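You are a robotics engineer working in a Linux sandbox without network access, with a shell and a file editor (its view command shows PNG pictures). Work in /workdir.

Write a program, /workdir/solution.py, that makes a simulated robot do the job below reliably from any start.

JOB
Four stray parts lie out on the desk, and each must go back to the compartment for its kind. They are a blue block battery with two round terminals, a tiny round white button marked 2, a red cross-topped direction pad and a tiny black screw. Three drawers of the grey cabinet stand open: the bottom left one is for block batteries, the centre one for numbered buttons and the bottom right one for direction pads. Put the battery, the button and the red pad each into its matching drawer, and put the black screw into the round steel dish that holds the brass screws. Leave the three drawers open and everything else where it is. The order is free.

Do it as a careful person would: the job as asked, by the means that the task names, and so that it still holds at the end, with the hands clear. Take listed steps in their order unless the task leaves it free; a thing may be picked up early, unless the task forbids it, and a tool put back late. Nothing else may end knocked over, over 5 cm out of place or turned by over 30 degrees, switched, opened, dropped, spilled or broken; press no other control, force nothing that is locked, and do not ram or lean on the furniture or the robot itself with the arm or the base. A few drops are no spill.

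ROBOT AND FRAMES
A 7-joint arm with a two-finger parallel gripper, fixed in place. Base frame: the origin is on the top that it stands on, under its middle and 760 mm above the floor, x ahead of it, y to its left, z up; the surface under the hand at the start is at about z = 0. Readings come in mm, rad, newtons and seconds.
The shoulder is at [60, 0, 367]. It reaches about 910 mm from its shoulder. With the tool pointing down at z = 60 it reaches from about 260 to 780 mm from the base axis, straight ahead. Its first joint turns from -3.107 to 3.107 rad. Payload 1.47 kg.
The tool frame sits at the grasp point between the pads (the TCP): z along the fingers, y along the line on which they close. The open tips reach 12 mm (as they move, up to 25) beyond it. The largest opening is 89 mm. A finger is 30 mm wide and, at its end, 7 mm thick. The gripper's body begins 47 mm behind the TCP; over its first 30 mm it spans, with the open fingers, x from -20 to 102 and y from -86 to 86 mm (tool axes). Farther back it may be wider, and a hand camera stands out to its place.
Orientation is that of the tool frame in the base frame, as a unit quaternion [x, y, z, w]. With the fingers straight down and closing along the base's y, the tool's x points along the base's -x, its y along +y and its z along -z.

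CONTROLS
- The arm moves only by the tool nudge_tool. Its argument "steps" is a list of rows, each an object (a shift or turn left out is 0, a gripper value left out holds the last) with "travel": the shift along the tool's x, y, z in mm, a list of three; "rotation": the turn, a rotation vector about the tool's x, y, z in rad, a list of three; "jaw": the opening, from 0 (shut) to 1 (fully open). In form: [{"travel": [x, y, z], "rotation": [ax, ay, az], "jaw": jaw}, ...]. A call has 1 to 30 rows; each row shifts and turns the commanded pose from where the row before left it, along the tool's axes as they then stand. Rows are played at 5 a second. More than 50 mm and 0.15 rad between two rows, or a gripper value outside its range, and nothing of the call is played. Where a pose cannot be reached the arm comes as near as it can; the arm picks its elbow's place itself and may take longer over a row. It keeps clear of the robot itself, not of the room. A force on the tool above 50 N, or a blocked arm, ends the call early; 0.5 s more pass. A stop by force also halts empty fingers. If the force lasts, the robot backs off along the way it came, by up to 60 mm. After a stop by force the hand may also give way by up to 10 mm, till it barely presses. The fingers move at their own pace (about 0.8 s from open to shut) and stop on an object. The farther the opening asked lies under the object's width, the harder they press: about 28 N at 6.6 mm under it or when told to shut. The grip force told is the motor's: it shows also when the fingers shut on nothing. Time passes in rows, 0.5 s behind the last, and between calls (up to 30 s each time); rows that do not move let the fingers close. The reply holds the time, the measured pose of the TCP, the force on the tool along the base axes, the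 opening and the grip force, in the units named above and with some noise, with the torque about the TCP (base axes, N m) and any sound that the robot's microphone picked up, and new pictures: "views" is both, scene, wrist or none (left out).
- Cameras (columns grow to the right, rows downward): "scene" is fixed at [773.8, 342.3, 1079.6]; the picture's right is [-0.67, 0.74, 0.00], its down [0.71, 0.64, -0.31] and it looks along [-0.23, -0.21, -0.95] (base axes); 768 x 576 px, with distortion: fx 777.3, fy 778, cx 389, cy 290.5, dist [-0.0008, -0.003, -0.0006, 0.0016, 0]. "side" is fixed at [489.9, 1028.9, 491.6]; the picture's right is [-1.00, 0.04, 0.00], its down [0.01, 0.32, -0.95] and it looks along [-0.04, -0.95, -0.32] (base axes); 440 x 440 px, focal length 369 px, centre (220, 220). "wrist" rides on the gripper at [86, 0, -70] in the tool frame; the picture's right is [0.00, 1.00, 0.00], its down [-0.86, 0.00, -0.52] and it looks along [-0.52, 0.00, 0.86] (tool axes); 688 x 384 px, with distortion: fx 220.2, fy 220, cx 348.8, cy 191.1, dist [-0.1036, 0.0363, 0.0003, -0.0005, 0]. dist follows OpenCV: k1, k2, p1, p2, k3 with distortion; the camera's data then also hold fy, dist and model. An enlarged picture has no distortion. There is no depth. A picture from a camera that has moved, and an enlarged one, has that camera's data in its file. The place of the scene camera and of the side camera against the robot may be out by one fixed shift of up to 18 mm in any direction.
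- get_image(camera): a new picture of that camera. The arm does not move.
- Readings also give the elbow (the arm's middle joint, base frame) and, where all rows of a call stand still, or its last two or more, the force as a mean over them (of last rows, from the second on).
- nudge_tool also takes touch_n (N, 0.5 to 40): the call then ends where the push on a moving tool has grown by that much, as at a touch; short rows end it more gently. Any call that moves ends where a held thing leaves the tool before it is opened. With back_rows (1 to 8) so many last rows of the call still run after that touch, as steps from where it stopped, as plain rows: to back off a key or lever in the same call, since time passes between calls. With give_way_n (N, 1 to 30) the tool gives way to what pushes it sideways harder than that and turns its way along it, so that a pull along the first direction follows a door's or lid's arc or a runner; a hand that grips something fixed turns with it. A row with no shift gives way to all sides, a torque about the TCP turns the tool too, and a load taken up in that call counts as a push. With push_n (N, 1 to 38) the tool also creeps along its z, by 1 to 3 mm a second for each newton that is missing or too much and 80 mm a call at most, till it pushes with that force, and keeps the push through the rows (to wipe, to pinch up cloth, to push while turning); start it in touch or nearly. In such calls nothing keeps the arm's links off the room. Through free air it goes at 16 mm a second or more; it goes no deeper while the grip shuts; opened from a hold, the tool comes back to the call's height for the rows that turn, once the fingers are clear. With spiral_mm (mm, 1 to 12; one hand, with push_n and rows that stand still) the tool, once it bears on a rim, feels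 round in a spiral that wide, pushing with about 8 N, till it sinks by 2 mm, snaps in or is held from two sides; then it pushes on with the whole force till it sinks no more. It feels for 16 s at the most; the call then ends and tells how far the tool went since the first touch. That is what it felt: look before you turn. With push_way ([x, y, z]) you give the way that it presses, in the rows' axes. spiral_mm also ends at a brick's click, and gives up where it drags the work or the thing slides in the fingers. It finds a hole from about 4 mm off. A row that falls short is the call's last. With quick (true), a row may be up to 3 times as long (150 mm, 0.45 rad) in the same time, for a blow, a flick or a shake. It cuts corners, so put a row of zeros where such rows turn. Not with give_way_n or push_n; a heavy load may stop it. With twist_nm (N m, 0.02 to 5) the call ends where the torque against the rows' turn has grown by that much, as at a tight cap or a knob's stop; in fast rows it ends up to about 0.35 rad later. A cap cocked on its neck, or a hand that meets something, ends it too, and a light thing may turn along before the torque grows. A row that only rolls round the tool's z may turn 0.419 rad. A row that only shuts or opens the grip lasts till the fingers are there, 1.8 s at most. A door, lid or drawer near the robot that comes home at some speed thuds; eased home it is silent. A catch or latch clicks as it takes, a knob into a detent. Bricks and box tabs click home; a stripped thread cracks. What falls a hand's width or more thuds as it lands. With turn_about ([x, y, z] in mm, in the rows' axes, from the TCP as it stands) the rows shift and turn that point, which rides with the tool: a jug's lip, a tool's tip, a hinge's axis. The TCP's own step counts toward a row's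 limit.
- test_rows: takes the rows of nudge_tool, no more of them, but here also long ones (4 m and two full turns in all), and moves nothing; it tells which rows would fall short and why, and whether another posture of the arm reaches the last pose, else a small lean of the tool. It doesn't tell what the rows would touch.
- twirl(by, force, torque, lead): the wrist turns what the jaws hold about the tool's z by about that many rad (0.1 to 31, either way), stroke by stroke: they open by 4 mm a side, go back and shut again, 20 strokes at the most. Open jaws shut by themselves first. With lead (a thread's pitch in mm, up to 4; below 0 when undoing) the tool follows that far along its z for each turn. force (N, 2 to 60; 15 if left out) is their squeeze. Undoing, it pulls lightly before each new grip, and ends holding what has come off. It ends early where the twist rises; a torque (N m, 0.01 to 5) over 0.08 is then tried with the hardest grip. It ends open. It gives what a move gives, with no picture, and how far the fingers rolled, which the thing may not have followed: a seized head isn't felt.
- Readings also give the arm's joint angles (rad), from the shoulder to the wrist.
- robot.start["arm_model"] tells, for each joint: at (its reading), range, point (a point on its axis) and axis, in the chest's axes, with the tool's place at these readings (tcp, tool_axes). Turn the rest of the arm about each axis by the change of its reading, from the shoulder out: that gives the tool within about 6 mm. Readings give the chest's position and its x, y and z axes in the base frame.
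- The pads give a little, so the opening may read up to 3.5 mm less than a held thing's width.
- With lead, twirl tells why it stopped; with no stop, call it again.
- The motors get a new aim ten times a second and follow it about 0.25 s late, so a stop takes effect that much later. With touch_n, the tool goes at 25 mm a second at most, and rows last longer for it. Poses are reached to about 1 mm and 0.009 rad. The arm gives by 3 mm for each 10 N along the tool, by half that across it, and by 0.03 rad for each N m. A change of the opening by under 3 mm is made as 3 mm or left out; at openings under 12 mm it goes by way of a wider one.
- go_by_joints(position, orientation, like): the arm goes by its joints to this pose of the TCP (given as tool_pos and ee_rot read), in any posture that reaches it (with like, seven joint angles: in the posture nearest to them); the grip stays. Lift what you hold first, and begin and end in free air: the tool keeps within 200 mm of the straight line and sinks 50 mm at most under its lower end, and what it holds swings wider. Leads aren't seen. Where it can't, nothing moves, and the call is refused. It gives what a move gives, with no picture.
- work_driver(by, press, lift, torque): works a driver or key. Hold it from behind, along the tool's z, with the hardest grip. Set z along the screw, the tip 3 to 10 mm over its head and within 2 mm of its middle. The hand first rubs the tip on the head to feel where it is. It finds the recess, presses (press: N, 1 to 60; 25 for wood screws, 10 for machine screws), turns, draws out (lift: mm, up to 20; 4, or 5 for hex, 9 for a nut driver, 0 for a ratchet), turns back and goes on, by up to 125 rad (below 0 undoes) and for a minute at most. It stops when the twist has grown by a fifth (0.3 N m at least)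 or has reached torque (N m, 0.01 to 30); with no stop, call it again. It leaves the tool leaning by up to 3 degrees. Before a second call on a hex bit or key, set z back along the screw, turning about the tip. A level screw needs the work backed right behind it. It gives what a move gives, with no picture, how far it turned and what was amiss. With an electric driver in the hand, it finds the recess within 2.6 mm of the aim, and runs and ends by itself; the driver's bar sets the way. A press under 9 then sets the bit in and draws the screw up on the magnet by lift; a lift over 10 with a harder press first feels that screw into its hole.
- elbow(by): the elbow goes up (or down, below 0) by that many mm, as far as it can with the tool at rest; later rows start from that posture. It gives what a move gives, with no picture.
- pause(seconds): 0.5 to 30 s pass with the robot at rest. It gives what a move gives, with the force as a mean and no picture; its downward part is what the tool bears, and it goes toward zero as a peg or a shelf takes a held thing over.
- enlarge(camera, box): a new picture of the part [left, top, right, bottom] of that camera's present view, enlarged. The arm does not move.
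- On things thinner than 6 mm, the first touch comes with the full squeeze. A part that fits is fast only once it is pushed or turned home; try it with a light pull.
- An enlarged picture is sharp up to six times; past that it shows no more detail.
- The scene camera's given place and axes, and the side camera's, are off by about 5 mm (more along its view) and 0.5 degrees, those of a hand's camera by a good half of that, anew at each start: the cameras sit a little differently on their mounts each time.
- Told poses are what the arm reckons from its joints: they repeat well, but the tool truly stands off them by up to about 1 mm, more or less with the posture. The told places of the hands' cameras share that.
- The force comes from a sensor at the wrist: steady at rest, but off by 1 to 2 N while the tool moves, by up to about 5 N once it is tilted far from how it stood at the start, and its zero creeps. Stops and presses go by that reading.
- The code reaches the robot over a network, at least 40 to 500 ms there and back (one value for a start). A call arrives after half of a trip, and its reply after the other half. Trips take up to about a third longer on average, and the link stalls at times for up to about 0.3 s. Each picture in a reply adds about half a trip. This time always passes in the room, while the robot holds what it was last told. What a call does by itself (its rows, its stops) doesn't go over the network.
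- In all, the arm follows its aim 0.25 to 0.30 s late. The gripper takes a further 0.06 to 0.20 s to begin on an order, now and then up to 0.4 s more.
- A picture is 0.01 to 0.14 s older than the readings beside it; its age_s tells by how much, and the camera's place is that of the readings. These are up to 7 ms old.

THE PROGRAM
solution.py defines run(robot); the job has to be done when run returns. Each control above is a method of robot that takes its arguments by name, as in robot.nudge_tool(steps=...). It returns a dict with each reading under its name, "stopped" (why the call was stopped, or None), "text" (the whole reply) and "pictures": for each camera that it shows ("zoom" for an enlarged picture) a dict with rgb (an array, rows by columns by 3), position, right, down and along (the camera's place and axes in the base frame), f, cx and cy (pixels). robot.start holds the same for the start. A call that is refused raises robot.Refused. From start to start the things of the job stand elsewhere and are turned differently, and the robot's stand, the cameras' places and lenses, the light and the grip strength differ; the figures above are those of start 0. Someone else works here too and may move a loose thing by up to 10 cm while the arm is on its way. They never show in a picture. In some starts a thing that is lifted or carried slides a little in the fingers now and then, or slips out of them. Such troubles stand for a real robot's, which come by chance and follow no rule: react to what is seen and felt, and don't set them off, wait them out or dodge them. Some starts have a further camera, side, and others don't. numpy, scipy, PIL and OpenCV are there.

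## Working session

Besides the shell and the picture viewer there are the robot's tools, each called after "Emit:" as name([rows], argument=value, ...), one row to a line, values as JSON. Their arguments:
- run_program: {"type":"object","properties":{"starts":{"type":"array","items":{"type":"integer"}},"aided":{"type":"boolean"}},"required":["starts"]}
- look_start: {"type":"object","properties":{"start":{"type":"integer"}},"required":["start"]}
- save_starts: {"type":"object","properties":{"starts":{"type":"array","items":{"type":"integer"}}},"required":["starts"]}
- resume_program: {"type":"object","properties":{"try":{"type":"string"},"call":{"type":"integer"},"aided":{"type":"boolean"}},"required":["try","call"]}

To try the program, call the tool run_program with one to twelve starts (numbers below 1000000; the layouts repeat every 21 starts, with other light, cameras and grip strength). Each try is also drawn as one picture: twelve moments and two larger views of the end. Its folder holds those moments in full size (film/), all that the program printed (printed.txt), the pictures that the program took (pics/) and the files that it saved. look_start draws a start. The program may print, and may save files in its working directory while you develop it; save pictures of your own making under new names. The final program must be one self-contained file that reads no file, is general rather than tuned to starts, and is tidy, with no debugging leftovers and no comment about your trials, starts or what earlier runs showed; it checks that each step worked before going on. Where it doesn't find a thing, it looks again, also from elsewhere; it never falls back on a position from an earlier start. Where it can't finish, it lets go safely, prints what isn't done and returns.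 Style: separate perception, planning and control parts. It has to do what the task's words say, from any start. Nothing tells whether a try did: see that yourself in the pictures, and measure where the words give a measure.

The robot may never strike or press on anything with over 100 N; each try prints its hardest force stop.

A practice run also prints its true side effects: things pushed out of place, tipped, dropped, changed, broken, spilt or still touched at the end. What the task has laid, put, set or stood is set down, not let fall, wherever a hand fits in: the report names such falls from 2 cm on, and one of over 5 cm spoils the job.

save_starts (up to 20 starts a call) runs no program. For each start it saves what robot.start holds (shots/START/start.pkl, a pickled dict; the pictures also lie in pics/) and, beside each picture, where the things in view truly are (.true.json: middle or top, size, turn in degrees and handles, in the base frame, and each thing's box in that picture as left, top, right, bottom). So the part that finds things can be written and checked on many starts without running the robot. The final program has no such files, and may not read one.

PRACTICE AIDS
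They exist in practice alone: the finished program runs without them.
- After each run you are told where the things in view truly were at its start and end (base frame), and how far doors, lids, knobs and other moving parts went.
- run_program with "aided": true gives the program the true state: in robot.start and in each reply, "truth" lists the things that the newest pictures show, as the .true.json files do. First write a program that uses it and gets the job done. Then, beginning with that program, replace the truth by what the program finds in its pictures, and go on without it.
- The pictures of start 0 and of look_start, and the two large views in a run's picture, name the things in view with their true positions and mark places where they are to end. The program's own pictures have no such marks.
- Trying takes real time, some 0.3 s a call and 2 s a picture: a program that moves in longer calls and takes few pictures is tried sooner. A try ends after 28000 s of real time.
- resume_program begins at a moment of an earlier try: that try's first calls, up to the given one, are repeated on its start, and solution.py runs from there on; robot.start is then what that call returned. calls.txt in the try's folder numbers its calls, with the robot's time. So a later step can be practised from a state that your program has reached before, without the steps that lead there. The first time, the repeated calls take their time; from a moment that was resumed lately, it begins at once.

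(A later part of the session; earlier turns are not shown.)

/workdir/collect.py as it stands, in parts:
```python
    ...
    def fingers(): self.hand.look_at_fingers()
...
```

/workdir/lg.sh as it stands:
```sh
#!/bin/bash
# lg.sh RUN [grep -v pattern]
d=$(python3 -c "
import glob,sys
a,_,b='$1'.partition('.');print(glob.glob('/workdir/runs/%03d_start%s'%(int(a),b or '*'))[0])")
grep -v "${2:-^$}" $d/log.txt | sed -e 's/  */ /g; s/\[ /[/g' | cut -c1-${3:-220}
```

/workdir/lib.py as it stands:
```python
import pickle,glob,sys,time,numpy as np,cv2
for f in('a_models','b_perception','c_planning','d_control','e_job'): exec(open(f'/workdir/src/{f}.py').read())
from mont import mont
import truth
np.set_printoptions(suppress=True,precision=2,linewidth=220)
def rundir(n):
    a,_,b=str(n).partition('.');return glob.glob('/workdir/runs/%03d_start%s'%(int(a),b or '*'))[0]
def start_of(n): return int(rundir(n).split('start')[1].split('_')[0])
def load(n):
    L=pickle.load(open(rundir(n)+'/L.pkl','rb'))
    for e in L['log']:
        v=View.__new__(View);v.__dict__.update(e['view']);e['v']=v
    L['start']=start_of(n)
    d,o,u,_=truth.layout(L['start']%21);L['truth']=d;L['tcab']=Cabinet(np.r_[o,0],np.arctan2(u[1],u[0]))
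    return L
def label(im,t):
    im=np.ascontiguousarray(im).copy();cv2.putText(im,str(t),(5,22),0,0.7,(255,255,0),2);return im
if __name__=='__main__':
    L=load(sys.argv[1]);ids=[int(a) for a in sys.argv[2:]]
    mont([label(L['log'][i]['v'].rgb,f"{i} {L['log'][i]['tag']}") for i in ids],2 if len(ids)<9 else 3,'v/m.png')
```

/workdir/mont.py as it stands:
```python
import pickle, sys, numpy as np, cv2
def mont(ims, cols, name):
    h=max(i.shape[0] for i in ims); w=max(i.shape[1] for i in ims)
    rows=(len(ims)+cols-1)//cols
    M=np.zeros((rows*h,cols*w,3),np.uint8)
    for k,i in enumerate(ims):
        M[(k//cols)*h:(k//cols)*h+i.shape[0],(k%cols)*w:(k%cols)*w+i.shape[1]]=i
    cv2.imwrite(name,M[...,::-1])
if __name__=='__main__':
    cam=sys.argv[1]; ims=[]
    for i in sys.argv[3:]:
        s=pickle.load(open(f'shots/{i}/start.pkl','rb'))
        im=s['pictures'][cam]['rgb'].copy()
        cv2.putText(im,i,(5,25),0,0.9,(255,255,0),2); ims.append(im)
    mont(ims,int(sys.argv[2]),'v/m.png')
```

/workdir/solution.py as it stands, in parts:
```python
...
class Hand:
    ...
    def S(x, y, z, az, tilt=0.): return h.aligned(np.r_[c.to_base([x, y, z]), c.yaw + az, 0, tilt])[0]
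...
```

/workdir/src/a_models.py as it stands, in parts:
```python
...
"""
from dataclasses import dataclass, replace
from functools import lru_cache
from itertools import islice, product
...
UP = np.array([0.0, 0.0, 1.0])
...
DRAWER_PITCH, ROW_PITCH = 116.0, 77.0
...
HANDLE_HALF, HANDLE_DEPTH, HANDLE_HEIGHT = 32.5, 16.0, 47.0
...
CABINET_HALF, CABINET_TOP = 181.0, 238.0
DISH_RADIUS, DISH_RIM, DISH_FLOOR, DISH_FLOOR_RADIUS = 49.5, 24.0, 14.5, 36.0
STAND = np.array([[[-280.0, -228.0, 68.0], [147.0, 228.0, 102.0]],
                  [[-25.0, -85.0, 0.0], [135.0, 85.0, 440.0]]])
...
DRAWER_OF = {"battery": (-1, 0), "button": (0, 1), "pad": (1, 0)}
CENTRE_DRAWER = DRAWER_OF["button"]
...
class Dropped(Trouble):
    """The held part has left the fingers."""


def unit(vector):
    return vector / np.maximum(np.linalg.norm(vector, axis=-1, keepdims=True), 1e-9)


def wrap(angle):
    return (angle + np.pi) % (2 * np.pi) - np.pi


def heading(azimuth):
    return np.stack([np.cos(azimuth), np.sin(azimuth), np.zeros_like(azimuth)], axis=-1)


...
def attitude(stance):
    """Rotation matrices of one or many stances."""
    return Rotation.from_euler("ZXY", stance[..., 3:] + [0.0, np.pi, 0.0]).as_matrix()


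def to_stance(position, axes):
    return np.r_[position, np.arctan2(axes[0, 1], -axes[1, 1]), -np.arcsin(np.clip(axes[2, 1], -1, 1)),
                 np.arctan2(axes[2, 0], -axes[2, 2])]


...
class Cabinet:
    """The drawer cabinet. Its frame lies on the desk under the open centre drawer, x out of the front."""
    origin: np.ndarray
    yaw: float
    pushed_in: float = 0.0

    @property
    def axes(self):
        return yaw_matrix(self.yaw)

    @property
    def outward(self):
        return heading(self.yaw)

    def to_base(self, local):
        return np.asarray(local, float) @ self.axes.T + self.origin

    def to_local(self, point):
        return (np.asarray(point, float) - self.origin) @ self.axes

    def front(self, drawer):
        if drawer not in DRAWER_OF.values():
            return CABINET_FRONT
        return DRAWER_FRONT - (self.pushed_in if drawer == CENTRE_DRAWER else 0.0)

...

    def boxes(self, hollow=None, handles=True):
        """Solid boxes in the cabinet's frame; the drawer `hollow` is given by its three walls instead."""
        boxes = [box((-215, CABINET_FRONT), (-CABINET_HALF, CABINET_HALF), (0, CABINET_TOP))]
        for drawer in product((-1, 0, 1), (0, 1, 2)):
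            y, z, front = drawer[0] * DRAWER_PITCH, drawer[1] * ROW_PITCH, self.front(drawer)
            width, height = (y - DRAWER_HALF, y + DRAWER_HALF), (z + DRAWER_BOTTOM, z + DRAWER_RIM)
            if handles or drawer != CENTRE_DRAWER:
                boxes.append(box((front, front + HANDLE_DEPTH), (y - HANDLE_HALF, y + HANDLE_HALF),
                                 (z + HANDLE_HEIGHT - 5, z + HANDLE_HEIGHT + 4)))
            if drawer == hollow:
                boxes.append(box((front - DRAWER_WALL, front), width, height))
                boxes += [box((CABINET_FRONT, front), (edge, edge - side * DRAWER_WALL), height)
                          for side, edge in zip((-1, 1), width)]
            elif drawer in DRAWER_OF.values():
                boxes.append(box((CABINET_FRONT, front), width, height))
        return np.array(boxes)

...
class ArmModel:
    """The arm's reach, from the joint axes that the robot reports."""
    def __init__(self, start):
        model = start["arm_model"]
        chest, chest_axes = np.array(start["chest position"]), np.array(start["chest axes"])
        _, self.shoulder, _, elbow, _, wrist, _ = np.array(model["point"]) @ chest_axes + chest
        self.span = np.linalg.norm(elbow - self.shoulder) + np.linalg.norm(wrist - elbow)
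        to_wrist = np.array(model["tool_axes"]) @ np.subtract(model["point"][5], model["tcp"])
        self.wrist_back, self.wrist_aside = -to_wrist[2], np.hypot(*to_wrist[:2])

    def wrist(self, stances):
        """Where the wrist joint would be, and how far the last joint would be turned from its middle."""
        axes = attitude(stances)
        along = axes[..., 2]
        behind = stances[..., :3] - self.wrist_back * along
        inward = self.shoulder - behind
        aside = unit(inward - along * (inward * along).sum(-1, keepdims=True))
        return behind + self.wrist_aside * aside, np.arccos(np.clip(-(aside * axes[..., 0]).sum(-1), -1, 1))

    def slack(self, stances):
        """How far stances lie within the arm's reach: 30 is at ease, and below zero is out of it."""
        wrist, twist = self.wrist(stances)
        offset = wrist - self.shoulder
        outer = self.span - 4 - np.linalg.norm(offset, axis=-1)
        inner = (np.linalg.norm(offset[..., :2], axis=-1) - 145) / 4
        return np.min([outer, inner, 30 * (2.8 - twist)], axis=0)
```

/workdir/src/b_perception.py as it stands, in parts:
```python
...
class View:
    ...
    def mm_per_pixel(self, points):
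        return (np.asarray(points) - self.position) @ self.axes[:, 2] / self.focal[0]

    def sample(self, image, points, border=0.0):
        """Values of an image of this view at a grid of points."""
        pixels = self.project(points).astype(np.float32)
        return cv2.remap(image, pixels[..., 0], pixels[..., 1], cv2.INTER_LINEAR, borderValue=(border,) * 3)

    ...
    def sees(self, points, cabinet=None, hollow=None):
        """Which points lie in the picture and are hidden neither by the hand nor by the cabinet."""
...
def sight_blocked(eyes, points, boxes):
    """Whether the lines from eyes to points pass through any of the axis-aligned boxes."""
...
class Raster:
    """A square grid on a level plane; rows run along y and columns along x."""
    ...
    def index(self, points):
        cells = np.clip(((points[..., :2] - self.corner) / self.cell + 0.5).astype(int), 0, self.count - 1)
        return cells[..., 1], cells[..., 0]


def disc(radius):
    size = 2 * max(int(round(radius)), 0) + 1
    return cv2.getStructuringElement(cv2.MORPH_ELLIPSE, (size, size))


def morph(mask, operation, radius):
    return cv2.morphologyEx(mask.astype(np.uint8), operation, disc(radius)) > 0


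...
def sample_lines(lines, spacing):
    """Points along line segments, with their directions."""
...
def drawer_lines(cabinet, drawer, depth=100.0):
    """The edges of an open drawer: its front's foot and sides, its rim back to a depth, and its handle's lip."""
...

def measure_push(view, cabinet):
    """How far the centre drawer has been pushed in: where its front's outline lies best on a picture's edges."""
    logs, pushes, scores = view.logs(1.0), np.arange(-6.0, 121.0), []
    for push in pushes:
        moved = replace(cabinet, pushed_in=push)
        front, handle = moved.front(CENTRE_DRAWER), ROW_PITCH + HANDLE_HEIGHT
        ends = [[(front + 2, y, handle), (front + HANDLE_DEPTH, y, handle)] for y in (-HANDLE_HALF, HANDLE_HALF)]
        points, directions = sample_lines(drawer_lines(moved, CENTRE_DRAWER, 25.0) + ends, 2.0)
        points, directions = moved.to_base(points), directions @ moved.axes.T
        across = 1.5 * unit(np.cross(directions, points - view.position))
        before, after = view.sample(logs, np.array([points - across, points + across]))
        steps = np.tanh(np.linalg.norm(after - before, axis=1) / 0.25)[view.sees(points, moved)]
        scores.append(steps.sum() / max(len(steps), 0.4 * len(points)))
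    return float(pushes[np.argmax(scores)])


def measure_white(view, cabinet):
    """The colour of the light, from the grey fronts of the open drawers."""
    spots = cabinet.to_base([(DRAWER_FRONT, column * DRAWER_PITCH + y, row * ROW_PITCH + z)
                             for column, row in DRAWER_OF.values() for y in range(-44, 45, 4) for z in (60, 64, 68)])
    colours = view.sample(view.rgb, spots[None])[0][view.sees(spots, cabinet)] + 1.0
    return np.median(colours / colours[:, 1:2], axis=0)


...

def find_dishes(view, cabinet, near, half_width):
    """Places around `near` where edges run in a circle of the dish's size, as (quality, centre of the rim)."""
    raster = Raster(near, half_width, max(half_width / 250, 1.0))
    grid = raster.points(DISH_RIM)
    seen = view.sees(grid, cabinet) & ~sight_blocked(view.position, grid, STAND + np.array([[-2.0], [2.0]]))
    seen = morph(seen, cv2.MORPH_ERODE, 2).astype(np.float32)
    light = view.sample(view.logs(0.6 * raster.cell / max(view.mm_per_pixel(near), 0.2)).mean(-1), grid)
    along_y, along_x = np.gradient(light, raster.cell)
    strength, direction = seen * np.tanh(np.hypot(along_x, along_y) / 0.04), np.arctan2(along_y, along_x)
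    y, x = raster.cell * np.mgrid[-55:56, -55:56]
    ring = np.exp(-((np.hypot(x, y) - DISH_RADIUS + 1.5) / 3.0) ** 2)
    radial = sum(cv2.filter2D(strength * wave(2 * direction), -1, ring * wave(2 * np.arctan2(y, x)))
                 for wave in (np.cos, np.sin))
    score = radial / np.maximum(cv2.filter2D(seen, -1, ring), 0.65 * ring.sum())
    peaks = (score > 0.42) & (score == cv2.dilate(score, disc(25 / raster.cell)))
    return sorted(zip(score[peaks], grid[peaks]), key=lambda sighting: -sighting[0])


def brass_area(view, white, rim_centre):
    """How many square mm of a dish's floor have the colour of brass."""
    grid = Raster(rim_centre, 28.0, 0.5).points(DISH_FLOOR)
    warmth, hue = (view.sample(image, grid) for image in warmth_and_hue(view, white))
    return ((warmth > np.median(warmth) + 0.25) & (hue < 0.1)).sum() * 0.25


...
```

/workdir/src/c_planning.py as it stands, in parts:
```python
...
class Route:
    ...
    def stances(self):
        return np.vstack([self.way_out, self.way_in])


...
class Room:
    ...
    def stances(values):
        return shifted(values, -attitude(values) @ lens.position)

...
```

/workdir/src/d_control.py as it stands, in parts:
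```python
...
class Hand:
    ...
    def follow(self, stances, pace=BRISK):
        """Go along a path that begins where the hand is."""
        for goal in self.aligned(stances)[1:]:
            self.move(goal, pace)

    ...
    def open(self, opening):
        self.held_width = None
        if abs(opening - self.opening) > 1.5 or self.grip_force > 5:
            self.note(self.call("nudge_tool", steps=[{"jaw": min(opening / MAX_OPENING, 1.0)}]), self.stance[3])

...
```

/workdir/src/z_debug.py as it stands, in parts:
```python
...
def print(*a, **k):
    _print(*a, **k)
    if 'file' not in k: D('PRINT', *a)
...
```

```bash
cd /workdir && cat runs/013_start13/printed.txt | cut -c1-260 | head -60; ./lg.sh 12.13 'test_rows\|find_\|fit_cab' 200 | awk '/LOOK 20/,/LOOK 22/' | head -30
```

```text
1.5 25.6 1.2 | 25.5 3.4 | 24.9 3.4 w 3.6 3.6
0.0 25.4 1.0 | 25.4 1.0 | 25.4 0.5 w 3.6 3.6
1.5 25.4 1.1 | 25.4 3.5 | 24.7 3.6 w 3.6 3.6
3.0 25.5 0.8 | 25.5 8.6 | 24.9 7.6 w 3.6 3.6
0.7 25.4 1.3 | 25.4 3.7 | 24.9 0.7 w 3.6 3.6
0.0 25.5 1.0 | 25.5 1.0 | 25.4 0.7 w 3.6 3.6
1.5 25.3 1.1 | 25.3 3.5 | 24.9 3.3 w 3.6 3.6
3.0 25.5 0.9 | 25.5 8.8 | 24.8 7.8 w 3.6 3.6
0.7 25.2 0.7 | 25.2 3.5 | 24.7 1.0 w 4.0 4.0
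1.5 25.2 1.0 | 25.2 3.4 | 24.9 3.1 w 3.6 3.6
LOOK 20 inspect f 536 eye [241. 5. 162.] [76. 0. -4.]
 plan_transfer [Rel(w 18 gtilt 70 gcost 62 at [-8. -126. 55.] [-183. 4. 67.] fall 20 sink 4 cost 77), Route([[192, 84, 98], [193, -10, 99], [118, 3, 71]]), Route([[58, 14, 49], [178, 14, 64], [178, 14
 #116 nudge 1 [191.8 84.6 98.1] w 43.2 F [-0.2 0.1 0.3] q [0.1 0.4 0.2 2.2 -0.3 0.6 -0.8] 
 #117 nudge 23 [192.4 37.5 97.5] w 43.2 F [0. 2. -1.7] q [0.3 0.5 0.2 2.4 0.5 -0.5 -0.3] 
 #118 nudge 23 [191.8 -9.7 99.4] w 43.2 F [-0.1 1.9 -1.7] q [0.7 1.7 0.1 0.6 1.8 -1.5 -0.9] 
 #119 nudge 5 [119.1 3. 71.2] w 43.2 F [-0.1 1.9 -1.8] q [0.6 1.8 0.1 0.5 1.8 -1.4 -0.9] 
LOOK 21 still_there f 568 eye [156. -2. 178.] [-55. 0. 70.]
 still_there [-0.5 3.7 0. ] 0.3s
 #121 nudge 10 4.0 [108. 6.4 67.6] w 43.2 F [-0.6 2.2 -1.7] q [0.6 1.8 0.2 0.5 1.6 -1.4 -0.9] 
 #122 nudge 3 [119.5 3.4 71.5] w 43.2 F [-0.2 1.7 -1.6] q [0.6 1.7 0.3 0.5 1.6 -1.5 -0.9] 
PRINT battery: the arm did not get where it was sent (None)
 #123 nudge 8 [193.6 -9.1 98.7] w 43.2 F [-0.1 1.7 -1.7] q [0.7 1.6 0.3 0.7 1.6 -1.6 -0.8] 
 #124 nudge 1 [193.4 -9.3 99. ] w 88.4 F [-0.3 1.9 -1.8] q [0.7 1.6 0.3 0.7 1.6 -1.6 -0.8] 
 #141 nudge 16 [324.8 127.3 389.7] w 88.4 F [-0.1 0.1 0.1] q [-0.3 0.3 1.1 1.6 2.9 -1.3 -1.4] 
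 #142 go_by 0 [325.2 127.5 389.8] w 88.4 F [0. 0.4 0.3] q [0.6 -0.3 -0.1 2.2 -0. 1.3 0. ] 
 straighten None 0.6s
 #144 nudge 21 [100.3 -129.8 181.4] w 88.4 F [-0.4 0.6 0. ] q [0.5 1. -0.3 1. 0.1 1.1 1.3] 
LOOK 22 examine_drawer f 399 eye [28. -119. 266.] [-53. 1. 9.]
```

```bash
cd /workdir && cat > t26.py <<'EOF'
import re,glob,pickle,numpy as np
exec(open('src/a_models.py').read())
np.set_printoptions(suppress=True,precision=2,linewidth=200)
st=pickle.load(open('shots/13/start.pkl','rb'));m=st['arm_model'];chest=np.array(st['chest position'])
def fk(q):
    R=np.eye(3);t=np.zeros(3)
    for a,p,d in zip(m['axis'],m['point'],np.array(q)-m['at']):
        r=Rotation.from_rotvec(np.array(a)*d).as_matrix();t=t+R@(np.array(p)-r@p);R=R@r
    return R@m['tcp']+t+chest,R@np.array(m['tool_axes']).T
Q=[]
for f in glob.glob('runs/01[0-2]*/log.txt'):
    for l in open(f):
        k=re.search(r' q \[([^\]]*)\]',l)
        if k: Q.append(np.array(k.group(1).split(),float))
Q=np.unique(Q,axis=0);S=np.array([to_stance(*fk(q)) for q in Q])
pts=np.array(m['point'])+chest;sh,el,wr=pts[1],pts[3],pts[5]
up,fo=np.linalg.norm(el-sh),np.linalg.norm(wr-el);kink=np.arccos(unit(wr-el)@m['axis'][4]);print(up,fo,kink,len(Q))
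def model(S,back=247,asd=76,it=3):
    ax=attitude(S);along=ax[...,2];behind=S[:,:3]-back*along;w=behind
    for _ in range(it):
        o=w-sh;d=np.linalg.norm(o,axis=1)
        pitch=np.arcsin(o[:,2]/d)-np.arccos(np.clip((fo**2+d**2-up**2)/(2*fo*d),-1,1))-kink
        f=heading(np.arctan2(o[:,1],o[:,0]))*np.cos(pitch)[:,None]+UP*np.sin(pitch)[:,None]
        c=(f*along).sum(1);lean=unit(f-along*c[:,None]);w=behind-asd*lean
    return np.arccos(c),np.arctan2((lean*ax[...,1]).sum(1),(lean*ax[...,0]).sum(1)),np.linalg.norm(w-sh,axis=1)
b,t,d=model(S);ok=(Q[:,5]>0)&(abs(Q[:,2])<0.9)
print('bend err',np.percentile((b-Q[:,5])[ok],[0,1,10,50,90,99,100]))
print('twist err',np.percentile(wrap(-t-Q[:,6])[ok],[0,1,10,50,90,99,100]),np.percentile(wrap(t-Q[:,6])[ok],[0,1,10,50,90,99,100]))
print('q6',np.percentile(Q[:,5],[0,1,5,10,20,50]),'q3',np.percentile(abs(Q[:,2]),[50,80,90,99]))
for i in np.flatnonzero((Q[:,5]<0.55))[::3]: print(Q[i],b[i].round(2),t[i].round(2))
EOF
python3 t26.py
```

```text
297.705508850609 351.19103063717336 0.22286075270461012 756
bend err [-0.35 -0.17 -0.05 -0.    0.02  0.17  0.21]
twist err [-0.98 -0.6  -0.23 -0.    0.17  0.36  0.42] [-3.12 -3.08 -2.69  0.19  2.54  3.08  3.13]
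q6 [-1.6  -1.45 -1.2  -0.5   0.1   0.5 ] q3 [0.3  0.6  1.1  1.94]
[-2.   0.   0.6  2.7 -0.1  0.4 -0.1] 0.4 0.1
[-1.8  0.6  0.3  2.3 -0.6  0.3  0.6] 0.24 -0.16
[-1.7  0.2  0.5  2.5 -0.2  0.4  0.3] 0.39 -0.12
[-1.7  0.3 -0.   2.4  0.   0.4 -0.2] 0.4 0.2
[-1.7  0.4  0.   2.4 -0.   0.4 -0.2] 0.4 0.2
[-1.7  0.5  0.   2.4 -0.   0.2 -0.4] 0.2 0.4
[-1.7  0.5 -0.   2.4 -0.   0.3 -0.2] 0.3 0.2
[-1.7  0.5  0.4  2.2 -0.4  0.5  0.3] 0.46 -0.01
[-1.7  0.6  0.   2.4 -0.   0.2 -0.4] 0.2 0.4
[-1.6  0.2 -0.1  2.5  0.1  0.4 -0.2] 0.4 0.16
[-1.6  0.4 -0.1  2.4  0.1  0.4 -0.3] 0.4 0.22
[-1.6  0.4 -0.   2.5  0.1  0.2 -0.2] 0.2 0.2
[-1.6  0.5 -0.   2.5  0.1  0.2 -0.2] 0.2 0.2
[-1.6  0.6 -0.   2.4  0.1  0.2 -0.3] 0.2 0.3
[-1.5  0.1 -0.1  2.6  0.   0.4  0.9] 0.4 -0.92
[-1.4  0.1 -0.1  2.6  0.   0.4  0.9] 0.4 -0.92
[-1.4  0.4  0.   2.7  0.   0.1  0.1] 0.1 -0.1
[-1.3  0.2 -0.1  2.7  0.   0.3  0.1] 0.3 -0.15
[-1.2  0.  -0.2  2.8  0.   0.3  0.1] 0.3 -0.1
[-1.2  0.2 -0.   2.8  0.   0.1  0.2] 0.1 -0.2
[-1.1  0.1  0.1  2.8 -0.1  0.3 -0.3] 0.3 0.33
[-1.   0.1  0.3  2.8 -0.2  0.4 -0.1] 0.4 0.16
[-0.9 -0.1  0.3  3.  -0.1  0.4 -0.5] 0.4 0.44
[-0.9  0.2  0.1  3.  -0.7  0.2  0.1] 0.18 -0.02
[-0.9  0.7  0.9  2.2  2.3 -0.7 -2.6] 0.33 0.34
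[-0.8  0.3  0.5  2.6 -0.4  0.4  0.1] 0.37 0.19
[-0.8  1.3  1.   2.  -1.1  0.2 -0.6] 0.6 2.44
[-0.7  0.8  0.7  2.2  2.1 -0.5 -2.4] 0.11 0.58
[-0.6  0.1  0.3  2.7 -0.2  0.3  0.1] 0.3 -0.03
[-0.6  0.2  0.3  2.7 -0.2  0.3  0.2] 0.29 -0.05
[-0.5 -0.   0.4  2.8  0.   0.4  1.3] 0.4 -1.3
[-0.5  0.4  1.4  1.7  2.7 -1.4 -2.3] 1.3 -0.43
[-0.5  0.8  0.7  1.9  1.9 -0.5 -2.1] 0.33 0.07
[-0.5  0.8  1.7  1.7  2.3 -1.6 -2.7] 1.25 0.3
[-0.4  0.   0.2  2.9  0.   0.3 -0.1] 0.3 0.1
[-0.4  0.2  0.1  2.7 -0.1  0.2 -0.2] 0.2 0.27
[-0.4  0.4  0.1  2.6 -0.4  0.1  0.3] 0.08 -0.03
[-0.4  0.7  0.8  1.8  2.3 -0.9 -1.9] 0.48 -0.75
[-0.4  0.9  0.7  1.7  2.4 -0.9 -1.7] 0.5 -0.9
[-0.3  0.   0.2  2.8 -0.   0.4  1.5] 0.4 -1.5
[-0.3  0.1  0.1  2.7  0.   0.3  0. ] 0.3 0.02
[-0.3  0.3  1.1  1.6  2.9 -1.3 -1.4] 1.2 -1.47
[-0.3  0.4  0.   2.7 -0.1  0.1 -0.1] 0.1 0.1
[-0.3  0.4 -0.   2.7 -0.   0.1  0.1] 0.1 -0.1
[-0.3  0.8  0.5  1.9  1.8 -0.4 -1.9] 0.27 -0.05
[-0.3  1.   0.7  1.7  2.4 -0.8 -1.7] 0.38 -0.71
[-0.2  0.4 -0.   2.7 -0.1  0.1 -0.1] 0.1 0.1
[-0.2  0.6  0.5  2.1  2.6 -0.6 -0.9] 0.31 -1.76
[-0.2  0.8  0.2  1.8 -0.4  0.5 -1.4] 0.47 1.59
[-0.2  1.2  1.1  1.3  2.1 -1.  -3.1] 0.41 0.85
[-0.1 -0.   0.1  2.8 -0.   0.4  1.4] 0.4 -1.4
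[-0.1  0.5  0.2  2.  -0.3  0.5 -1.5] 0.48 1.63
[-0.1  0.7  0.2  2.  -0.3  0.4 -1.5] 0.38 1.73
[-0.1  0.8  0.4  2.   2.5 -0.5 -0.8] 0.13 -1.78
[-0.1  1.   0.8  1.   2.2 -1.3 -1.9] 0.75 -1.01
[-0.  -0.2  0.5  2.9  0.2  0.5 -2.3] 0.49 2.16
[ 0.   0.3  0.2  2.3 -0.2  0.5 -0.3] 0.49 0.39
[ 0.   0.5  0.4  2.3  1.6 -0.3 -1.5] 0.21 -0.47
[-0.   0.9  0.8  1.7  2.4 -0.9 -1.2] 0.5 -1.29
[ 0.1 -0.  -0.3  2.9 -0.   0.3  2.2] 0.3 -2.2
[ 0.1  0.2  0.   2.8 -0.1  0.1 -1.1] 0.1 1.11
[ 0.1  0.5  0.1  2.2 -0.2  0.5 -0.2] 0.49 0.27
[ 0.1  1.1  0.6  1.   2.1 -1.2 -1.6] 0.67 -1.48
[ 0.2 -0.1 -0.1  2.8  0.1  0.5  1.8] 0.5 -1.78
[ 0.2  0.2  0.   3.  -1.   0.   1.1] 0.2 -0.43
[ 0.2  0.2  0.3  2.4 -0.3  0.4 -1. ] 0.39 1.1
[ 0.2  0.3  0.1  2.8 -0.6  0.1 -1.7] 0.08 1.92
[ 0.2  0.8  0.6  1.2  2.1 -1.3 -1.4] 0.87 -1.65
[ 0.3 -0.5  0.1  3.   0.4  0.4  2.4] 0.39 -2.42
[ 0.3  0.4  0.   2.2 -0.   0.5  0.1] 0.5 -0.1
[ 0.3  0.5  0.2  2.4  0.5 -0.5 -0.3] 0.12 -3.06
[ 0.3  0.6  0.   2.   0.4  0.3 -0.9] 0.3 0.89
[ 0.4 -0.  -0.2  2.8 -0.   0.4  1.4] 0.4 -1.4
[ 0.4  0.3 -0.1  2.6  0.2  0.2  0.8] 0.19 -0.91
[ 0.4  0.4 -0.1  2.6  0.2  0.1  0.7] 0.1 -0.96
[ 0.4  0.4 -0.1  2.6  0.3  0.1  0.8] 0.09 -1.07
[ 0.4  0.5 -0.1  2.3  0.1  0.4  0.7] 0.4 -0.79
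[ 0.4  0.5 -0.1  2.4  0.2  0.3  1. ] 0.29 -1.13
[ 0.4  0.5 -0.1  2.6  0.3  0.1  0.7] 0.1 -1.12
[ 0.4  0.5 -0.   2.   0.5  0.3 -0.8] 0.3 0.79
[ 0.4  0.6 -0.1  2.3  0.1  0.3  0.7] 0.3 -0.85
[ 0.4  0.7 -0.1  2.1  0.2  0.4  0.8] 0.39 -0.92
[ 0.5 -0.6 -0.1  2.8  0.5  0.5  2.3] 0.53 -2.19
[ 0.5  0.2 -0.3  2.3 -0.2  0.4  1. ] 0.42 -1.09
[ 0.5  0.2 -0.2  2.6  0.1  0.3  0.9] 0.3 -0.99
[ 0.5  0.2 -0.2  2.6  0.2  0.3  0.8] 0.29 -0.89
[ 0.5  0.2 -0.1  2.5  0.   0.4  0.8] 0.4 -0.84
[ 0.5  0.3 -0.2  2.6  0.2  0.2  0.8] 0.2 -1.01
[ 0.5  0.4 -0.2  2.3  0.1  0.5  1.1] 0.5 -1.22
[ 0.5  0.4 -0.   2.6  0.2  0.1  0.5] 0.1 -0.51
[ 0.5  0.5 -0.2  2.1  0.2  0.5  0.8] 0.49 -0.94
[ 0.5  0.5 -0.2  2.4  0.2  0.3  0.9] 0.3 -1.15
[ 0.5  0.5 -0.   2.6  0.2  0.1  0.5] 0.1 -0.5
[ 0.5  0.6 -0.1  2.3  0.2  0.3  1.1] 0.29 -1.25
[ 0.5  1.3  0.5  1.1  1.4 -1.5 -0.8] 1.15 -2.49
[ 0.5  1.5  0.5  0.9  1.4 -1.4 -0.9] 1.05 -2.47
[ 0.6 -0.  -0.1  2.8  0.   0.4  1.2] 0.4 -1.2
[ 0.6  0.1 -0.2  2.7  0.1  0.3  1. ] 0.3 -1.05
[ 0.6  0.2 -0.4  2.3 -0.2  0.4  1. ] 0.42 -1.12
[ 0.6  0.2 -0.1  2.6  0.1  0.3  0.6] 0.3 -0.65
[ 0.6  0.3 -0.1  2.4  0.1  0.4  1.2] 0.4 -1.25
[ 0.6  0.3  0.1  2.8  0.3 -0.   1.4] 0.16 -1.75
[ 0.6  0.4 -0.1  2.3  0.1  0.4  1. ] 0.4 -1.07
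[ 0.6  0.5 -0.1  2.3  0.1  0.3  1. ] 0.3 -1.12
[ 0.6  1.4  0.5  0.9  1.4 -1.5 -0.9] 1.17 -2.46
[ 0.6  1.5  0.1  0.8  1.7 -1.2 -1. ] 1.05 -2.42
[ 0.6  1.8 -0.1  0.4  1.9 -1.3 -1. ] 1.21 -2.62
[ 0.6  1.8  0.2  0.5  1.7 -1.4 -0.9] 1.19 -2.64
[ 0.7 -0.3 -2.6  2.8 -1.4  0.2  0.9] 0.16 0.11
[ 0.7 -0.1 -0.   2.8  0.   0.4  1. ] 0.4 -1.0
[ 0.7 -0.  -0.   2.8  0.   0.4  1. ] 0.4 -1.0
[ 0.7  0.2 -0.1  2.5 -0.1  0.4  1.2] 0.4 -1.24
[ 0.7  0.3 -0.1  2.4  0.1  0.4  1.1] 0.4 -1.15
[ 0.7  1.4  0.   0.9  1.8 -1.2 -0.9] 1.09 -2.49
[ 0.7  1.4  0.1  0.9  1.8 -1.3 -0.9] 1.13 -2.47
[ 0.7  1.6  0.3  0.7  1.6 -1.6 -0.8] 1.37 -2.62
[ 0.7  1.7  0.1  0.6  1.8 -1.5 -0.9] 1.34 -2.58
[0.8 0.4 0.4 2.5 2.1 0.5 0.2] 0.63 -0.29
[ 0.8  0.5 -0.1  2.5  0.3  0.2  1. ] 0.19 -1.19
[0.8 0.6 0.4 2.4 2.2 0.5 0.1] 0.68 -0.26
[ 0.8  1.4 -0.1  0.9  2.  -1.2 -0.9] 1.11 -2.51
[ 0.9  0.  -0.3  2.9  0.   0.2  1.6] 0.2 -1.6
[ 0.9  0.3 -0.1  2.9  0.9  0.2 -0.4] 0.18 0.3
[ 0.9  0.7 -0.3  2.   0.4  0.5  1.3] 0.46 -1.58
[ 1.  -0.1 -0.5  3.  -0.   0.4  0.2] 0.4 -0.11
[ 1.   0.6 -0.5  2.3  0.5 -0.1  0.2] 0.18 -1.77
[ 1.1  0.1 -0.2  2.6  0.1  0.4  1.4] 0.4 -1.44
[ 1.2  0.4 -0.5  2.3  0.   0.5 -1.8] 0.54 1.53
[ 1.5 -0.  -0.5  2.7 -1.1  0.4 -1.1] 0.4 1.08
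[ 1.6  0.2 -0.6  2.5 -0.9  0.4 -1.4] 0.49 1.3
[ 1.9  1.8 -1.2  2.1 -0.1  0.1  2. ] 1.3 -2.77
```

```bash
cd /workdir && cat >> t26.py <<'EOF'
print('-----')
arm=ArmModel(st);w,tw=arm.wrist(S)
def wristq(q):
    R=np.eye(3);t=np.zeros(3)
    for a,p,dq in list(zip(m['axis'],m['point'],np.array(q)-m['at']))[:5]:
        r=Rotation.from_rotvec(np.array(a)*dq).as_matrix();t=t+R@(np.array(p)-r@p);R=R@r
    return R@m['point'][5]+t+chest
W=np.array([wristq(q) for q in Q]);dt=np.linalg.norm(W-sh,axis=1);do=np.linalg.norm(w-sh,axis=1)
for name,k in(('far',ok&(dt>560)),('far steep',ok&(dt>500)&(abs(S[:,5])>0.6))):
    print(name,k.sum(),'old',np.percentile((do-dt)[k],[0,10,50,90,100]),'new',np.percentile((d-dt)[k],[0,10,50,90,100]))
print('old twist',np.percentile((tw-abs(Q[:,6]))[ok],[0,1,10,50,90,99,100]))
EOF
python3 t26.py | sed -n '/-----/,$p'
```

```text
-----
far 74 old [-6.49 -4.05 -0.68 -0.08  0.01] new [-6.06 -2.93 -0.42  1.56  3.45]
far steep 19 old [-22.58 -21.94  -3.73  -1.4   -0.84] new [-2.53 -1.12  1.63  3.76  5.2 ]
old twist [-0.87 -0.68 -0.29  0.    0.29  1.    1.6 ]
```

```bash
cd /workdir && cat >> t26.py <<'EOF'
def model2(S,it):
    ax=attitude(S);along=ax[...,2];behind=S[:,:3]-247*along;w=behind
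    for _ in range(it):
        o=w-sh;d=np.linalg.norm(o,axis=1)
        pitch=np.arcsin(o[:,2]/d)+np.arccos(np.clip((up**2+d**2-fo**2)/(2*up*d),-1,1))
        e=sh+up*(heading(np.arctan2(o[:,1],o[:,0]))*np.cos(pitch)[:,None]+UP*np.sin(pitch)[:,None])
        i=e-behind;a=unit(i-along*(i*along).sum(1,keepdims=True));w=behind+76*a
    return np.linalg.norm(w-sh,axis=1),np.arccos(np.clip(-(a*ax[...,0]).sum(-1),-1,1))
for it in (1,2):
  d2,t2=model2(S,it)
  for name,k in(('far',ok&(dt>560)),('far steep',ok&(dt>500)&(abs(S[:,5])>0.6))):
    print(it,name,k.sum(),np.percentile((d2-dt)[k],[0,10,50,90,100]))
  print('twist',np.percentile((t2-abs(Q[:,6]))[ok],[0,1,10,50,90,99,100]))
EOF
python3 t26.py | sed -n '/-----/,$p'
```

```text
-----
far 74 old [-6.49 -4.05 -0.68 -0.08  0.01] new [-6.06 -2.93 -0.42  1.56  3.45]
far steep 19 old [-22.58 -21.94  -3.73  -1.4   -0.84] new [-2.53 -1.12  1.63  3.76  5.2 ]
old twist [-0.87 -0.68 -0.29  0.    0.29  1.    1.6 ]
1 far 74 [-6.5  -4.07 -0.7  -0.12  0.02]
1 far steep 19 [-13.82 -13.4   -2.59  -1.16  -0.84]
twist [-0.5  -0.38 -0.18  0.03  0.24  0.46  0.91]
2 far 74 [-6.35 -2.97 -0.49 -0.07  0.27]
2 far steep 19 [-10.31 -10.09  -1.49   0.1    0.74]
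twist [-0.51 -0.38 -0.15  0.03  0.23  0.45  0.91]
```

```bash
cd /workdir && ls runs/015_start12; tail -5 runs/015_start12/calls.txt | cut -c1-400; tail -5 runs/016_start12/calls.txt | cut -c1-400; grep -n "line [0-9]*, in" runs/016_start12/printed.txt | tail -8; ./lg.sh 12.12 'xx' 200 | head -12; python3 - <<'EOF'
import pickle,numpy as np
for i in range(21):
    s=pickle.load(open(f'/workdir/shots/{i}/start.pkl','rb'));print(i,s['tool_pos'],np.round(s['joint angles'],1).tolist())
EOF
```

```text
calls.txt
film
film.png
pics
printed.txt
solution.py
1 1.4 s nudge_tool
2 3.8 s nudge_tool
1 1.4 s nudge_tool
2 2.8 s nudge_tool
15:  File "<frozen runpy>", line 203, in _run_module_as_main
16:  File "<frozen runpy>", line 88, in _run_code
19:  File "solution.py", line 1361, in run
22:  File "solution.py", line 1309, in jump
25:  File "solution.py", line 1240, in call
 guess_cabinet [Cab([500. 284.] 180.00), 5.9811053] 0.4s
 #1 nudge 7 [282.7 215.4 446.6] w 88.8 F [0.2 0. -0.1] q [0.6 -0.6 0.1 2.2 0.1 1.5 -2.4] 
 #2 go_by 0 [395.1 189.8 310.3] w 88.8 F [0. -0.2 -0.1] q [0.5 -0.6 -0.1 2.8 0.5 0.5 2.3] 
LOOK 0 find_cabinet f 205 eye [328. 101. 325.] [233. -0. -31.]
 guess_cabinet [Cab([465. 275.] 180.00), 3.9771762] 0.5s
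LOOK 1 find_cabinet f 339 eye [328. 101. 325.] [233. -0. -31.]
 guess_cabinet [Cab([467. 279.] 180.00), 4.476058] 0.1s
 fit_cabinet [Cab([470.2 290.6] 180.08), 0.76] 0.1s
 measure_white [1. 1. 0.9] 0.0s
 #6 nudge 18 [261.3 -0.1 296.9] w 88.8 F [-0.1 -0.1 -0.1] q [0.8 -0.6 0.2 2.6 0.2 1. 2.1] 
 #7 nudge 18 [446.9 -98.9 283.9] w 88.8 F [-0.1 -0.2 -0.2] q [1. -0.1 0.8 2.3 -0.2 1.1 2.2] 
LOOK 2 look_over f 413 eye [392. -78. 378.] [343. 2. 19.]
0 [370.1, 386.0, 376.1] [0.8, 0.1, 0.1, 1.8, -0.0, 1.3, -2.2]
1 [378.9, 12.2, 393.5] [1.3, -1.0, -0.8, 2.3, -0.7, 1.6, -2.4]
2 [410.3, -103.5, 378.8] [-0.7, -0.4, 0.4, 2.3, 0.1, 1.3, 2.7]
3 [469.8, 223.8, 460.5] [0.4, -0.0, 0.1, 1.7, 0.0, 1.5, -2.6]
4 [397.8, 95.6, 402.7] [1.1, -0.6, -0.7, 2.2, -0.3, 1.4, -2.5]
5 [383.9, 75.6, 383.4] [1.2, -0.7, -0.7, 2.3, -0.5, 1.4, -2.5]
6 [357.1, 294.0, 420.3] [0.6, -0.2, 0.1, 2.0, 0.0, 1.4, -2.4]
7 [356.0, 246.4, 398.7] [0.8, -0.3, -0.1, 2.2, -0.0, 1.3, -2.4]
8 [358.4, 300.0, 390.1] [0.7, -0.2, 0.0, 2.1, 0.0, 1.3, -2.4]
9 [372.6, 119.9, 414.1] [1.2, -0.7, -0.6, 2.2, -0.4, 1.5, -2.4]
10 [221.5, 363.3, 387.6] [1.0, -0.3, 0.1, 2.1, 0.0, 1.3, -2.0]
11 [268.7, -280.5, 362.9] [-1.0, -0.4, 0.1, 2.4, 0.0, 1.2, 2.2]
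12 [360.6, 290.2, 447.0] [0.6, -0.2, 0.1, 1.9, 0.0, 1.4, -2.4]
13 [360.4, 352.7, 421.9] [0.8, -0.1, 0.1, 1.8, 0.0, 1.4, -2.3]
14 [391.4, 10.5, 404.1] [1.4, -1.0, -0.9, 2.2, -0.7, 1.7, -2.4]
15 [386.5, 295.7, 417.8] [0.6, -0.1, 0.1, 1.9, 0.0, 1.3, -2.4]
16 [249.4, 469.5, 428.3] [1.1, 0.1, 0.1, 1.6, -0.0, 1.4, -1.9]
17 [308.9, -222.3, 461.4] [-0.7, -0.5, 0.0, 2.1, 0.0, 1.5, 2.4]
18 [467.7, 257.7, 412.6] [0.4, 0.0, 0.1, 1.8, 0.0, 1.3, -2.6]
19 [479.6, -97.3, 392.9] [-1.0, -0.2, 0.7, 2.0, 0.1, 1.3, 2.8]
20 [353.1, 370.5, 405.5] [0.8, -0.0, 0.1, 1.8, 0.0, 1.3, -2.2]
```

```bash
cd /workdir && sed -n 1345,1365p runs/016_start12/solution.py | cut -c1-200; echo; sed -n 1345,1366p runs/017_start12/solution.py | cut -c1-200
```

```text
        return self.look(box_corners(tips[:2]).reshape(-1, 3) @ attitude(self.stance).T + self.stance[:3])


def leg_size(start, goal):
    """Length of a leg in mm, or its turn in the same measure if that is more."""
    return max(np.linalg.norm(goal[:3] - start[:3]), MM_PER_RAD * np.abs(goal[3:] - start[3:]).sum())

def run(robot):
    h = Hand(robot); c = Cabinet(np.array([471., 285., 0]), np.pi)
    def S(x, y, z, az, tilt=0.): return h.aligned(np.r_[c.to_base([x, y, z]), c.yaw + az, 0, tilt])[0]
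    h.move(np.r_[h.stance[:2], 400, h.stance[3:]])
    for az, name, w, X, ds in ((np.pi / 2, '-x', 24., 45, (6, 30, 58, 66, 74, 82, 92, 102, 112, 125)), (np.pi / 2, '-x knuckle', 60., 75 + 62, (60, 70, 80, 90)),
                               (np.pi / 2, '-x knuckle2', 24., 75 + 40, (60, 66, 72, 80, 90)),
                               (-np.pi / 2, '+x', 24., 45, (6, 30, 58, 66, 74, 82)), (0, 'y', 24., 45, (10, 42, 50, 58, 64, 67))):
        if abs(wrap(h.stance[3] - c.yaw - az)) > 0.1:
            h.move(np.r_[330, 280, 380, h.stance[3:]])
            h.jump(np.r_[330, 280, 380, c.yaw + az, 0, 0], [0.3, -0.4, 0.0, 2.1, 0.0, 1.4, 0.0])
        h.open(w); tip = fingertip(w)
        h.move(S(X, 128, 240, az))
        y = 128; out = []
        for d in ds:

        return self.look(box_corners(tips[:2]).reshape(-1, 3) @ attitude(self.stance).T + self.stance[:3])


def leg_size(start, goal):
    """Length of a leg in mm, or its turn in the same measure if that is more."""
    return max(np.linalg.norm(goal[:3] - start[:3]), MM_PER_RAD * np.abs(goal[3:] - start[3:]).sum())

def run(robot):
    h = Hand(robot); c = Cabinet(np.array([471., 285., 0]), np.pi)
    def S(x, y, z, az, tilt=0.): return h.aligned(np.r_[c.to_base([x, y, z]), c.yaw + az, 0, tilt])[0]
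    h.stance[3] %= 2 * np.pi; h.move(np.r_[h.stance[:2], 400, h.stance[3:]])
    for az, name, w, X, ds in ((np.pi / 2, '-x', 24., 45, (6, 30, 58, 66, 74, 82, 92, 102, 112, 125)), (np.pi / 2, '-x knuckle', 60., 75 + 62, (60, 70, 80, 90)),
                               (np.pi / 2, '-x knuckle2', 24., 75 + 40, (60, 66, 72, 80, 90)),
                               (-np.pi / 2, '+x', 24., 45, (6, 30, 58, 66, 74, 82)), (0, 'y', 24., 45, (10, 42, 50, 58, 64, 67))):
        if abs(wrap(h.stance[3] - c.yaw - az)) > 0.1:
            h.move(np.r_[330, 280, 380, h.stance[3:]])
            h.move(np.r_[330, 280, 380, wrap(c.yaw + az - 0.3) + 0.3, 0, 0])
        h.open(w); tip = fingertip(w)
        h.move(S(X, 128, 240, az))
        y = 128; out = []
        for d in ds:
            z = 153 - d + tip
```

```bash
cd /workdir && cp -r src src_bak1 && python3 - <<'EOF'
import re
def sub(path, pairs):
    s = open(path).read()
    for a, b in pairs:
        assert s.count(a) == 1, (path, s.count(a), a)
        s = s.replace(a, b)
    open(path, 'w').write(s)
open('edit.py','w').write('''def sub(path, pairs):
    s = open(path).read()
    for a, b in pairs:
        assert s.count(a) == 1, (path, s.count(a), a)
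        s = s.replace(a, b)
    open(path, 'w').write(s)
def between(path, a, b, new):
    s = open(path).read()
    assert s.count(a) == 1, (path, s.count(a), a)
    i = s.index(a); j = s.index(b, i + len(a)) if b else len(s)
    open(path, 'w').write(s[:i] + new + s[j:])
''')
sub('src/a_models.py', [
("from dataclasses import dataclass, replace\n", "from contextlib import suppress\nfrom dataclasses import dataclass, field, replace\n"),
("49.5, 24.0, 14.5, 36.0", "49.5, 24.0, 14.5, 40.0"),
('''    """The held part has left the fingers."""
''', '''    """The held part has left the fingers."""


class FellShort(Trouble):
    """The arm could not take on a stance from the posture that it was in."""
'''),
("    pushed_in: float = 0.0\n", "    pushed_in: dict = field(default_factory=dict)\n"),
('''    def front(self, drawer):
''', '''    def with_push(self, drawer, distance):
        """The cabinet with one of its open drawers slid in so far."""
        return replace(self, pushed_in={**self.pushed_in, drawer: distance})

    def front(self, drawer):
'''),
("DRAWER_FRONT - (self.pushed_in if drawer == CENTRE_DRAWER else 0.0)", "DRAWER_FRONT - self.pushed_in.get(drawer, 0.0)"),
("hollow=None, handles=True):", "hollow=None, held=None):"),
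('''the drawer `hollow` is given by its three walls instead."""''', '''the drawer `hollow` is given by its walls, `held` lacks its handle."""'''),
("if handles or drawer != CENTRE_DRAWER:", "if drawer != held:"),
("        self.span = np.linalg.norm(elbow - self.shoulder) + np.linalg.norm(wrist - elbow)\n",
 "        self.upper_arm, self.forearm = np.linalg.norm(elbow - self.shoulder), np.linalg.norm(wrist - elbow)\n"),
('''    def wrist(self, stances):''', '''    def elbow(self, wrist):
        """Where the elbow stands when it is upright over the line from the shoulder to the wrist."""
        offset = wrist - self.shoulder
        span = np.linalg.norm(offset, axis=-1, keepdims=True)
        raised = (self.upper_arm ** 2 + span ** 2 - self.forearm ** 2) / (2 * self.upper_arm * span)
        pitch = np.arcsin(offset[..., 2:] / span) + np.arccos(np.clip(raised, -1, 1))
        return self.shoulder + self.upper_arm * (unit(offset * [1, 1, 0]) * np.cos(pitch) + UP * np.sin(pitch))

    def wrist(self, stances):'''),
('''        behind = stances[..., :3] - self.wrist_back * along
        inward = self.shoulder - behind
        aside = unit(inward - along * (inward * along).sum(-1, keepdims=True))
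        return behind + self.wrist_aside * aside, np.arccos''', '''        wrist = behind = stances[..., :3] - self.wrist_back * along
        for _ in range(2):
            inward = self.elbow(wrist) - behind
            aside = unit(inward - along * (inward * along).sum(-1, keepdims=True))
            wrist = behind + self.wrist_aside * aside
        return wrist, np.arccos'''),
("outer = self.span - 4 -", "outer = self.upper_arm + self.forearm - 4 -"),
])
from edit import between
between('src/b_perception.py', 'def measure_push(', 'def measure_white', '''def measure_push(view, cabinet, drawer):
    """From a view from above, how far a drawer is slid in: where its front's outline lies best on the edges."""
    logs, pushes, scores = view.logs(1.0), np.arange(-6.0, 121.0), []
    middle, height = drawer[0] * DRAWER_PITCH, drawer[1] * ROW_PITCH + HANDLE_HEIGHT
    for push in pushes:
        moved = cabinet.with_push(drawer, push)
        ends = [[(moved.front(drawer) + x, middle + y, height) for x in (2, HANDLE_DEPTH)]
                for y in (-HANDLE_HALF, HANDLE_HALF)]
        points, directions = sample_lines(drawer_lines(moved, drawer, 25.0) + ends, 2.0)
        points, directions = moved.to_base(points), directions @ moved.axes.T
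        across = 1.5 * unit(np.cross(directions, points - view.position))
        before, after = view.sample(logs, np.array([points - across, points + across]))
        steps = np.tanh(np.linalg.norm(after - before, axis=1) / 0.25)[view.sees(points, moved)]
        scores.append(steps.sum() / max(len(steps), 0.4 * len(points)))
    return float(pushes[np.argmax(scores)])


''')
between('src/b_perception.py', 'def find_dishes(', 'def brass_area', '''def circle_evidence(view, cabinet, raster, height, radius, tolerance):
    """For each cell of a level, how much of a circle around it the picture's edges follow."""
    grid = raster.points(height)
    seen = view.sees(grid, cabinet) & ~sight_blocked(view.position, grid, STAND + np.array([[-2.0], [2.0]]))
    seen = morph(seen, cv2.MORPH_ERODE, 2).astype(np.float32)
    scale = max(view.mm_per_pixel(grid.mean((0, 1))), 0.2)
    along_y, along_x = np.gradient(view.sample(view.logs(0.6 * raster.cell / scale).mean(-1), grid), raster.cell)
    strength, direction = seen * np.tanh(np.hypot(along_x, along_y) / 0.04), np.arctan2(along_y, along_x)
    y, x = raster.cell * np.mgrid[-55:56, -55:56]
    ring = np.exp(-((np.hypot(x, y) - radius) / tolerance) ** 2)
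    radial = sum(cv2.filter2D(strength * wave(2 * direction), -1, ring * wave(2 * np.arctan2(y, x)))
                 for wave in (np.cos, np.sin))
    return radial / np.maximum(cv2.filter2D(seen, -1, ring), 0.65 * ring.sum())


def find_dishes(view, cabinet, near, half_width):
    """Places around `near` where edges run in a circle of the dish's size, as (quality, centre of the rim)."""
    raster = Raster(near, half_width, max(half_width / 250, 1.0))
    score = circle_evidence(view, cabinet, raster, DISH_RIM, DISH_RADIUS - 1.5, 3.0)
    peaks = (score > 0.42) & (score == cv2.dilate(score, disc(25 / raster.cell)))
    return sorted(zip(score[peaks], raster.points(DISH_RIM)[peaks]), key=lambda sighting: -sighting[0])


def measure_dish(view, cabinet, near):
    """From close by, where both the rim and the edge of the dish's floor fit, as (quality, centre of the rim)."""
    raster = Raster(near, 85.0, 1.0)
    score = sum(circle_evidence(view, cabinet, raster, height, radius, 1.2)
                for height, radius in ((DISH_RIM, DISH_RADIUS), (DISH_FLOOR, DISH_FLOOR_RADIUS))) / 2
    best = np.unravel_index(score.argmax(), score.shape)
    return score[best], raster.points(DISH_RIM)[best]


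''')
EOF
cat > t27.py <<'EOF'
exec(open('lib.py').read().split("if __name__")[0])
for r in ('11','12.11','12.12','12.13','12.14'):
    L=load(r);t=np.array(L['truth']['screw dish']['centre'],float);out=[]
    for i,e in enumerate(L['log']):
        if not e['cab']: continue
        c=Cabinet(e['cab'][0],e['cab'][1]);v=e['v']
        if e['tag'] in('inspect_dish','dish_in_place'):
            old=find_dishes(v,c,t,100.)
            q,p=measure_dish(v,c,t+[5,-6,0]);print(r,i,e['tag'],'q %.2f'%q,(p-t)[:2],'old',[(round(float(a),2),(b-t)[:2].round().tolist()) for a,b in old[:2]])
        if e['tag'] in('examine_drawer','has_arrived'):
            y=c.to_local(v.position)
            if y[0]<80:
                d=min(DRAWER_OF.values(),key=lambda d:abs(d[0]*116-y[1]));out.append((i,d[0],measure_push(v,c,d)))
    print(r,out)
EOF
python3 t27.py
```

```text
11 38 inspect_dish q 0.76 [ 0. -3.] old [(0.68, [2.0, -2.0])]
11 41 dish_in_place q 0.67 [1. 0.] old [(0.66, [2.0, 0.0])]
11 [(10, -1, 11.0), (13, -1, 12.0), (14, -1, 14.0), (18, -1, 13.0), (19, 0, 13.0), (22, 0, 14.0), (23, 1, 14.0), (26, 1, 13.0), (27, 1, 13.0), (31, 1, 14.0), (37, 1, 13.0)]
12.11 22 inspect_dish q 0.79 [-2. -1.] old [(0.77, [-1.0, -10.0])]
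12.11 25 dish_in_place q 0.54 [ 18. -26.] old [(0.53, [19.0, -26.0]), (0.46, [-1.0, -2.0])]
12.11 26 inspect_dish q 0.80 [-3. -3.] old [(0.81, [-2.0, -12.0])]
12.11 29 dish_in_place q 0.80 [-4. -2.] old [(0.69, [-3.0, -1.0])]
12.11 30 inspect_dish q 0.80 [-1.  0.] old [(0.78, [-4.0, -3.0])]
12.11 33 inspect_dish q 0.80 [-2.  0.] old [(0.78, [-4.0, -3.0])]
12.11 37 inspect_dish q 0.82 [-2.  0.] old [(0.78, [-4.0, -3.0])]
12.11 41 dish_in_place q 0.79 [-3. -1.] old [(0.69, [-3.0, -1.0])]
12.11 [(10, -1, -4.0), (13, -1, -2.0), (14, 0, 4.0), (17, 0, 5.0), (18, 1, 10.0), (21, 1, 11.0)]
12.12 24 inspect_dish q 0.75 [-1. -2.] old [(0.68, [-3.0, 0.0])]
12.12 27 dish_in_place q 0.62 [-1. -1.] old [(0.61, [2.0, 1.0])]
12.12 [(10, -1, 9.0), (15, -1, 9.0), (16, 0, 9.0), (19, 0, 11.0), (20, 1, 10.0), (23, 1, 11.0)]
12.13 41 inspect_dish q 0.78 [1. 3.] old [(0.69, [3.0, 4.0])]
12.13 44 inspect_dish q 0.76 [1. 4.] old [(0.67, [2.0, 5.0])]
12.13 47 inspect_dish q 0.78 [1. 3.] old [(0.69, [4.0, 4.0])]
12.13 50 inspect_dish q 0.77 [0. 3.] old [(0.68, [3.0, 4.0])]
12.13 53 inspect_dish q 0.77 [1. 3.] old [(0.68, [3.0, 4.0])]
12.13 56 inspect_dish q 0.77 [1. 3.] old [(0.68, [2.0, 5.0])]
12.13 [(10, -1, 10.0), (13, -1, 9.0), (16, -1, 10.0), (19, -1, 11.0), (22, -1, 10.0), (25, -1, 10.0), (28, 0, 9.0), (31, 0, 9.0), (32, 1, 10.0), (35, 1, 7.0), (36, 1, 7.0), (40, 1, 6.0)]
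12.14 66 inspect_dish q 0.81 [1. 1.] old [(0.8, [0.0, 4.0])]
12.14 69 dish_in_place q 0.66 [5. 2.] old [(0.67, [4.0, 3.0])]
12.14 [(10, -1, 1.0), (18, -1, 1.0), (29, -1, 10.0), (37, -1, 10.0), (40, -1, 12.0), (41, 0, 53.0), (44, 0, 55.0), (47, 0, 55.0), (53, 0, 55.0), (56, 0, 56.0), (59, 0, 57.0), (62, 1, 13.0), (65, 1, 14.0)]
```

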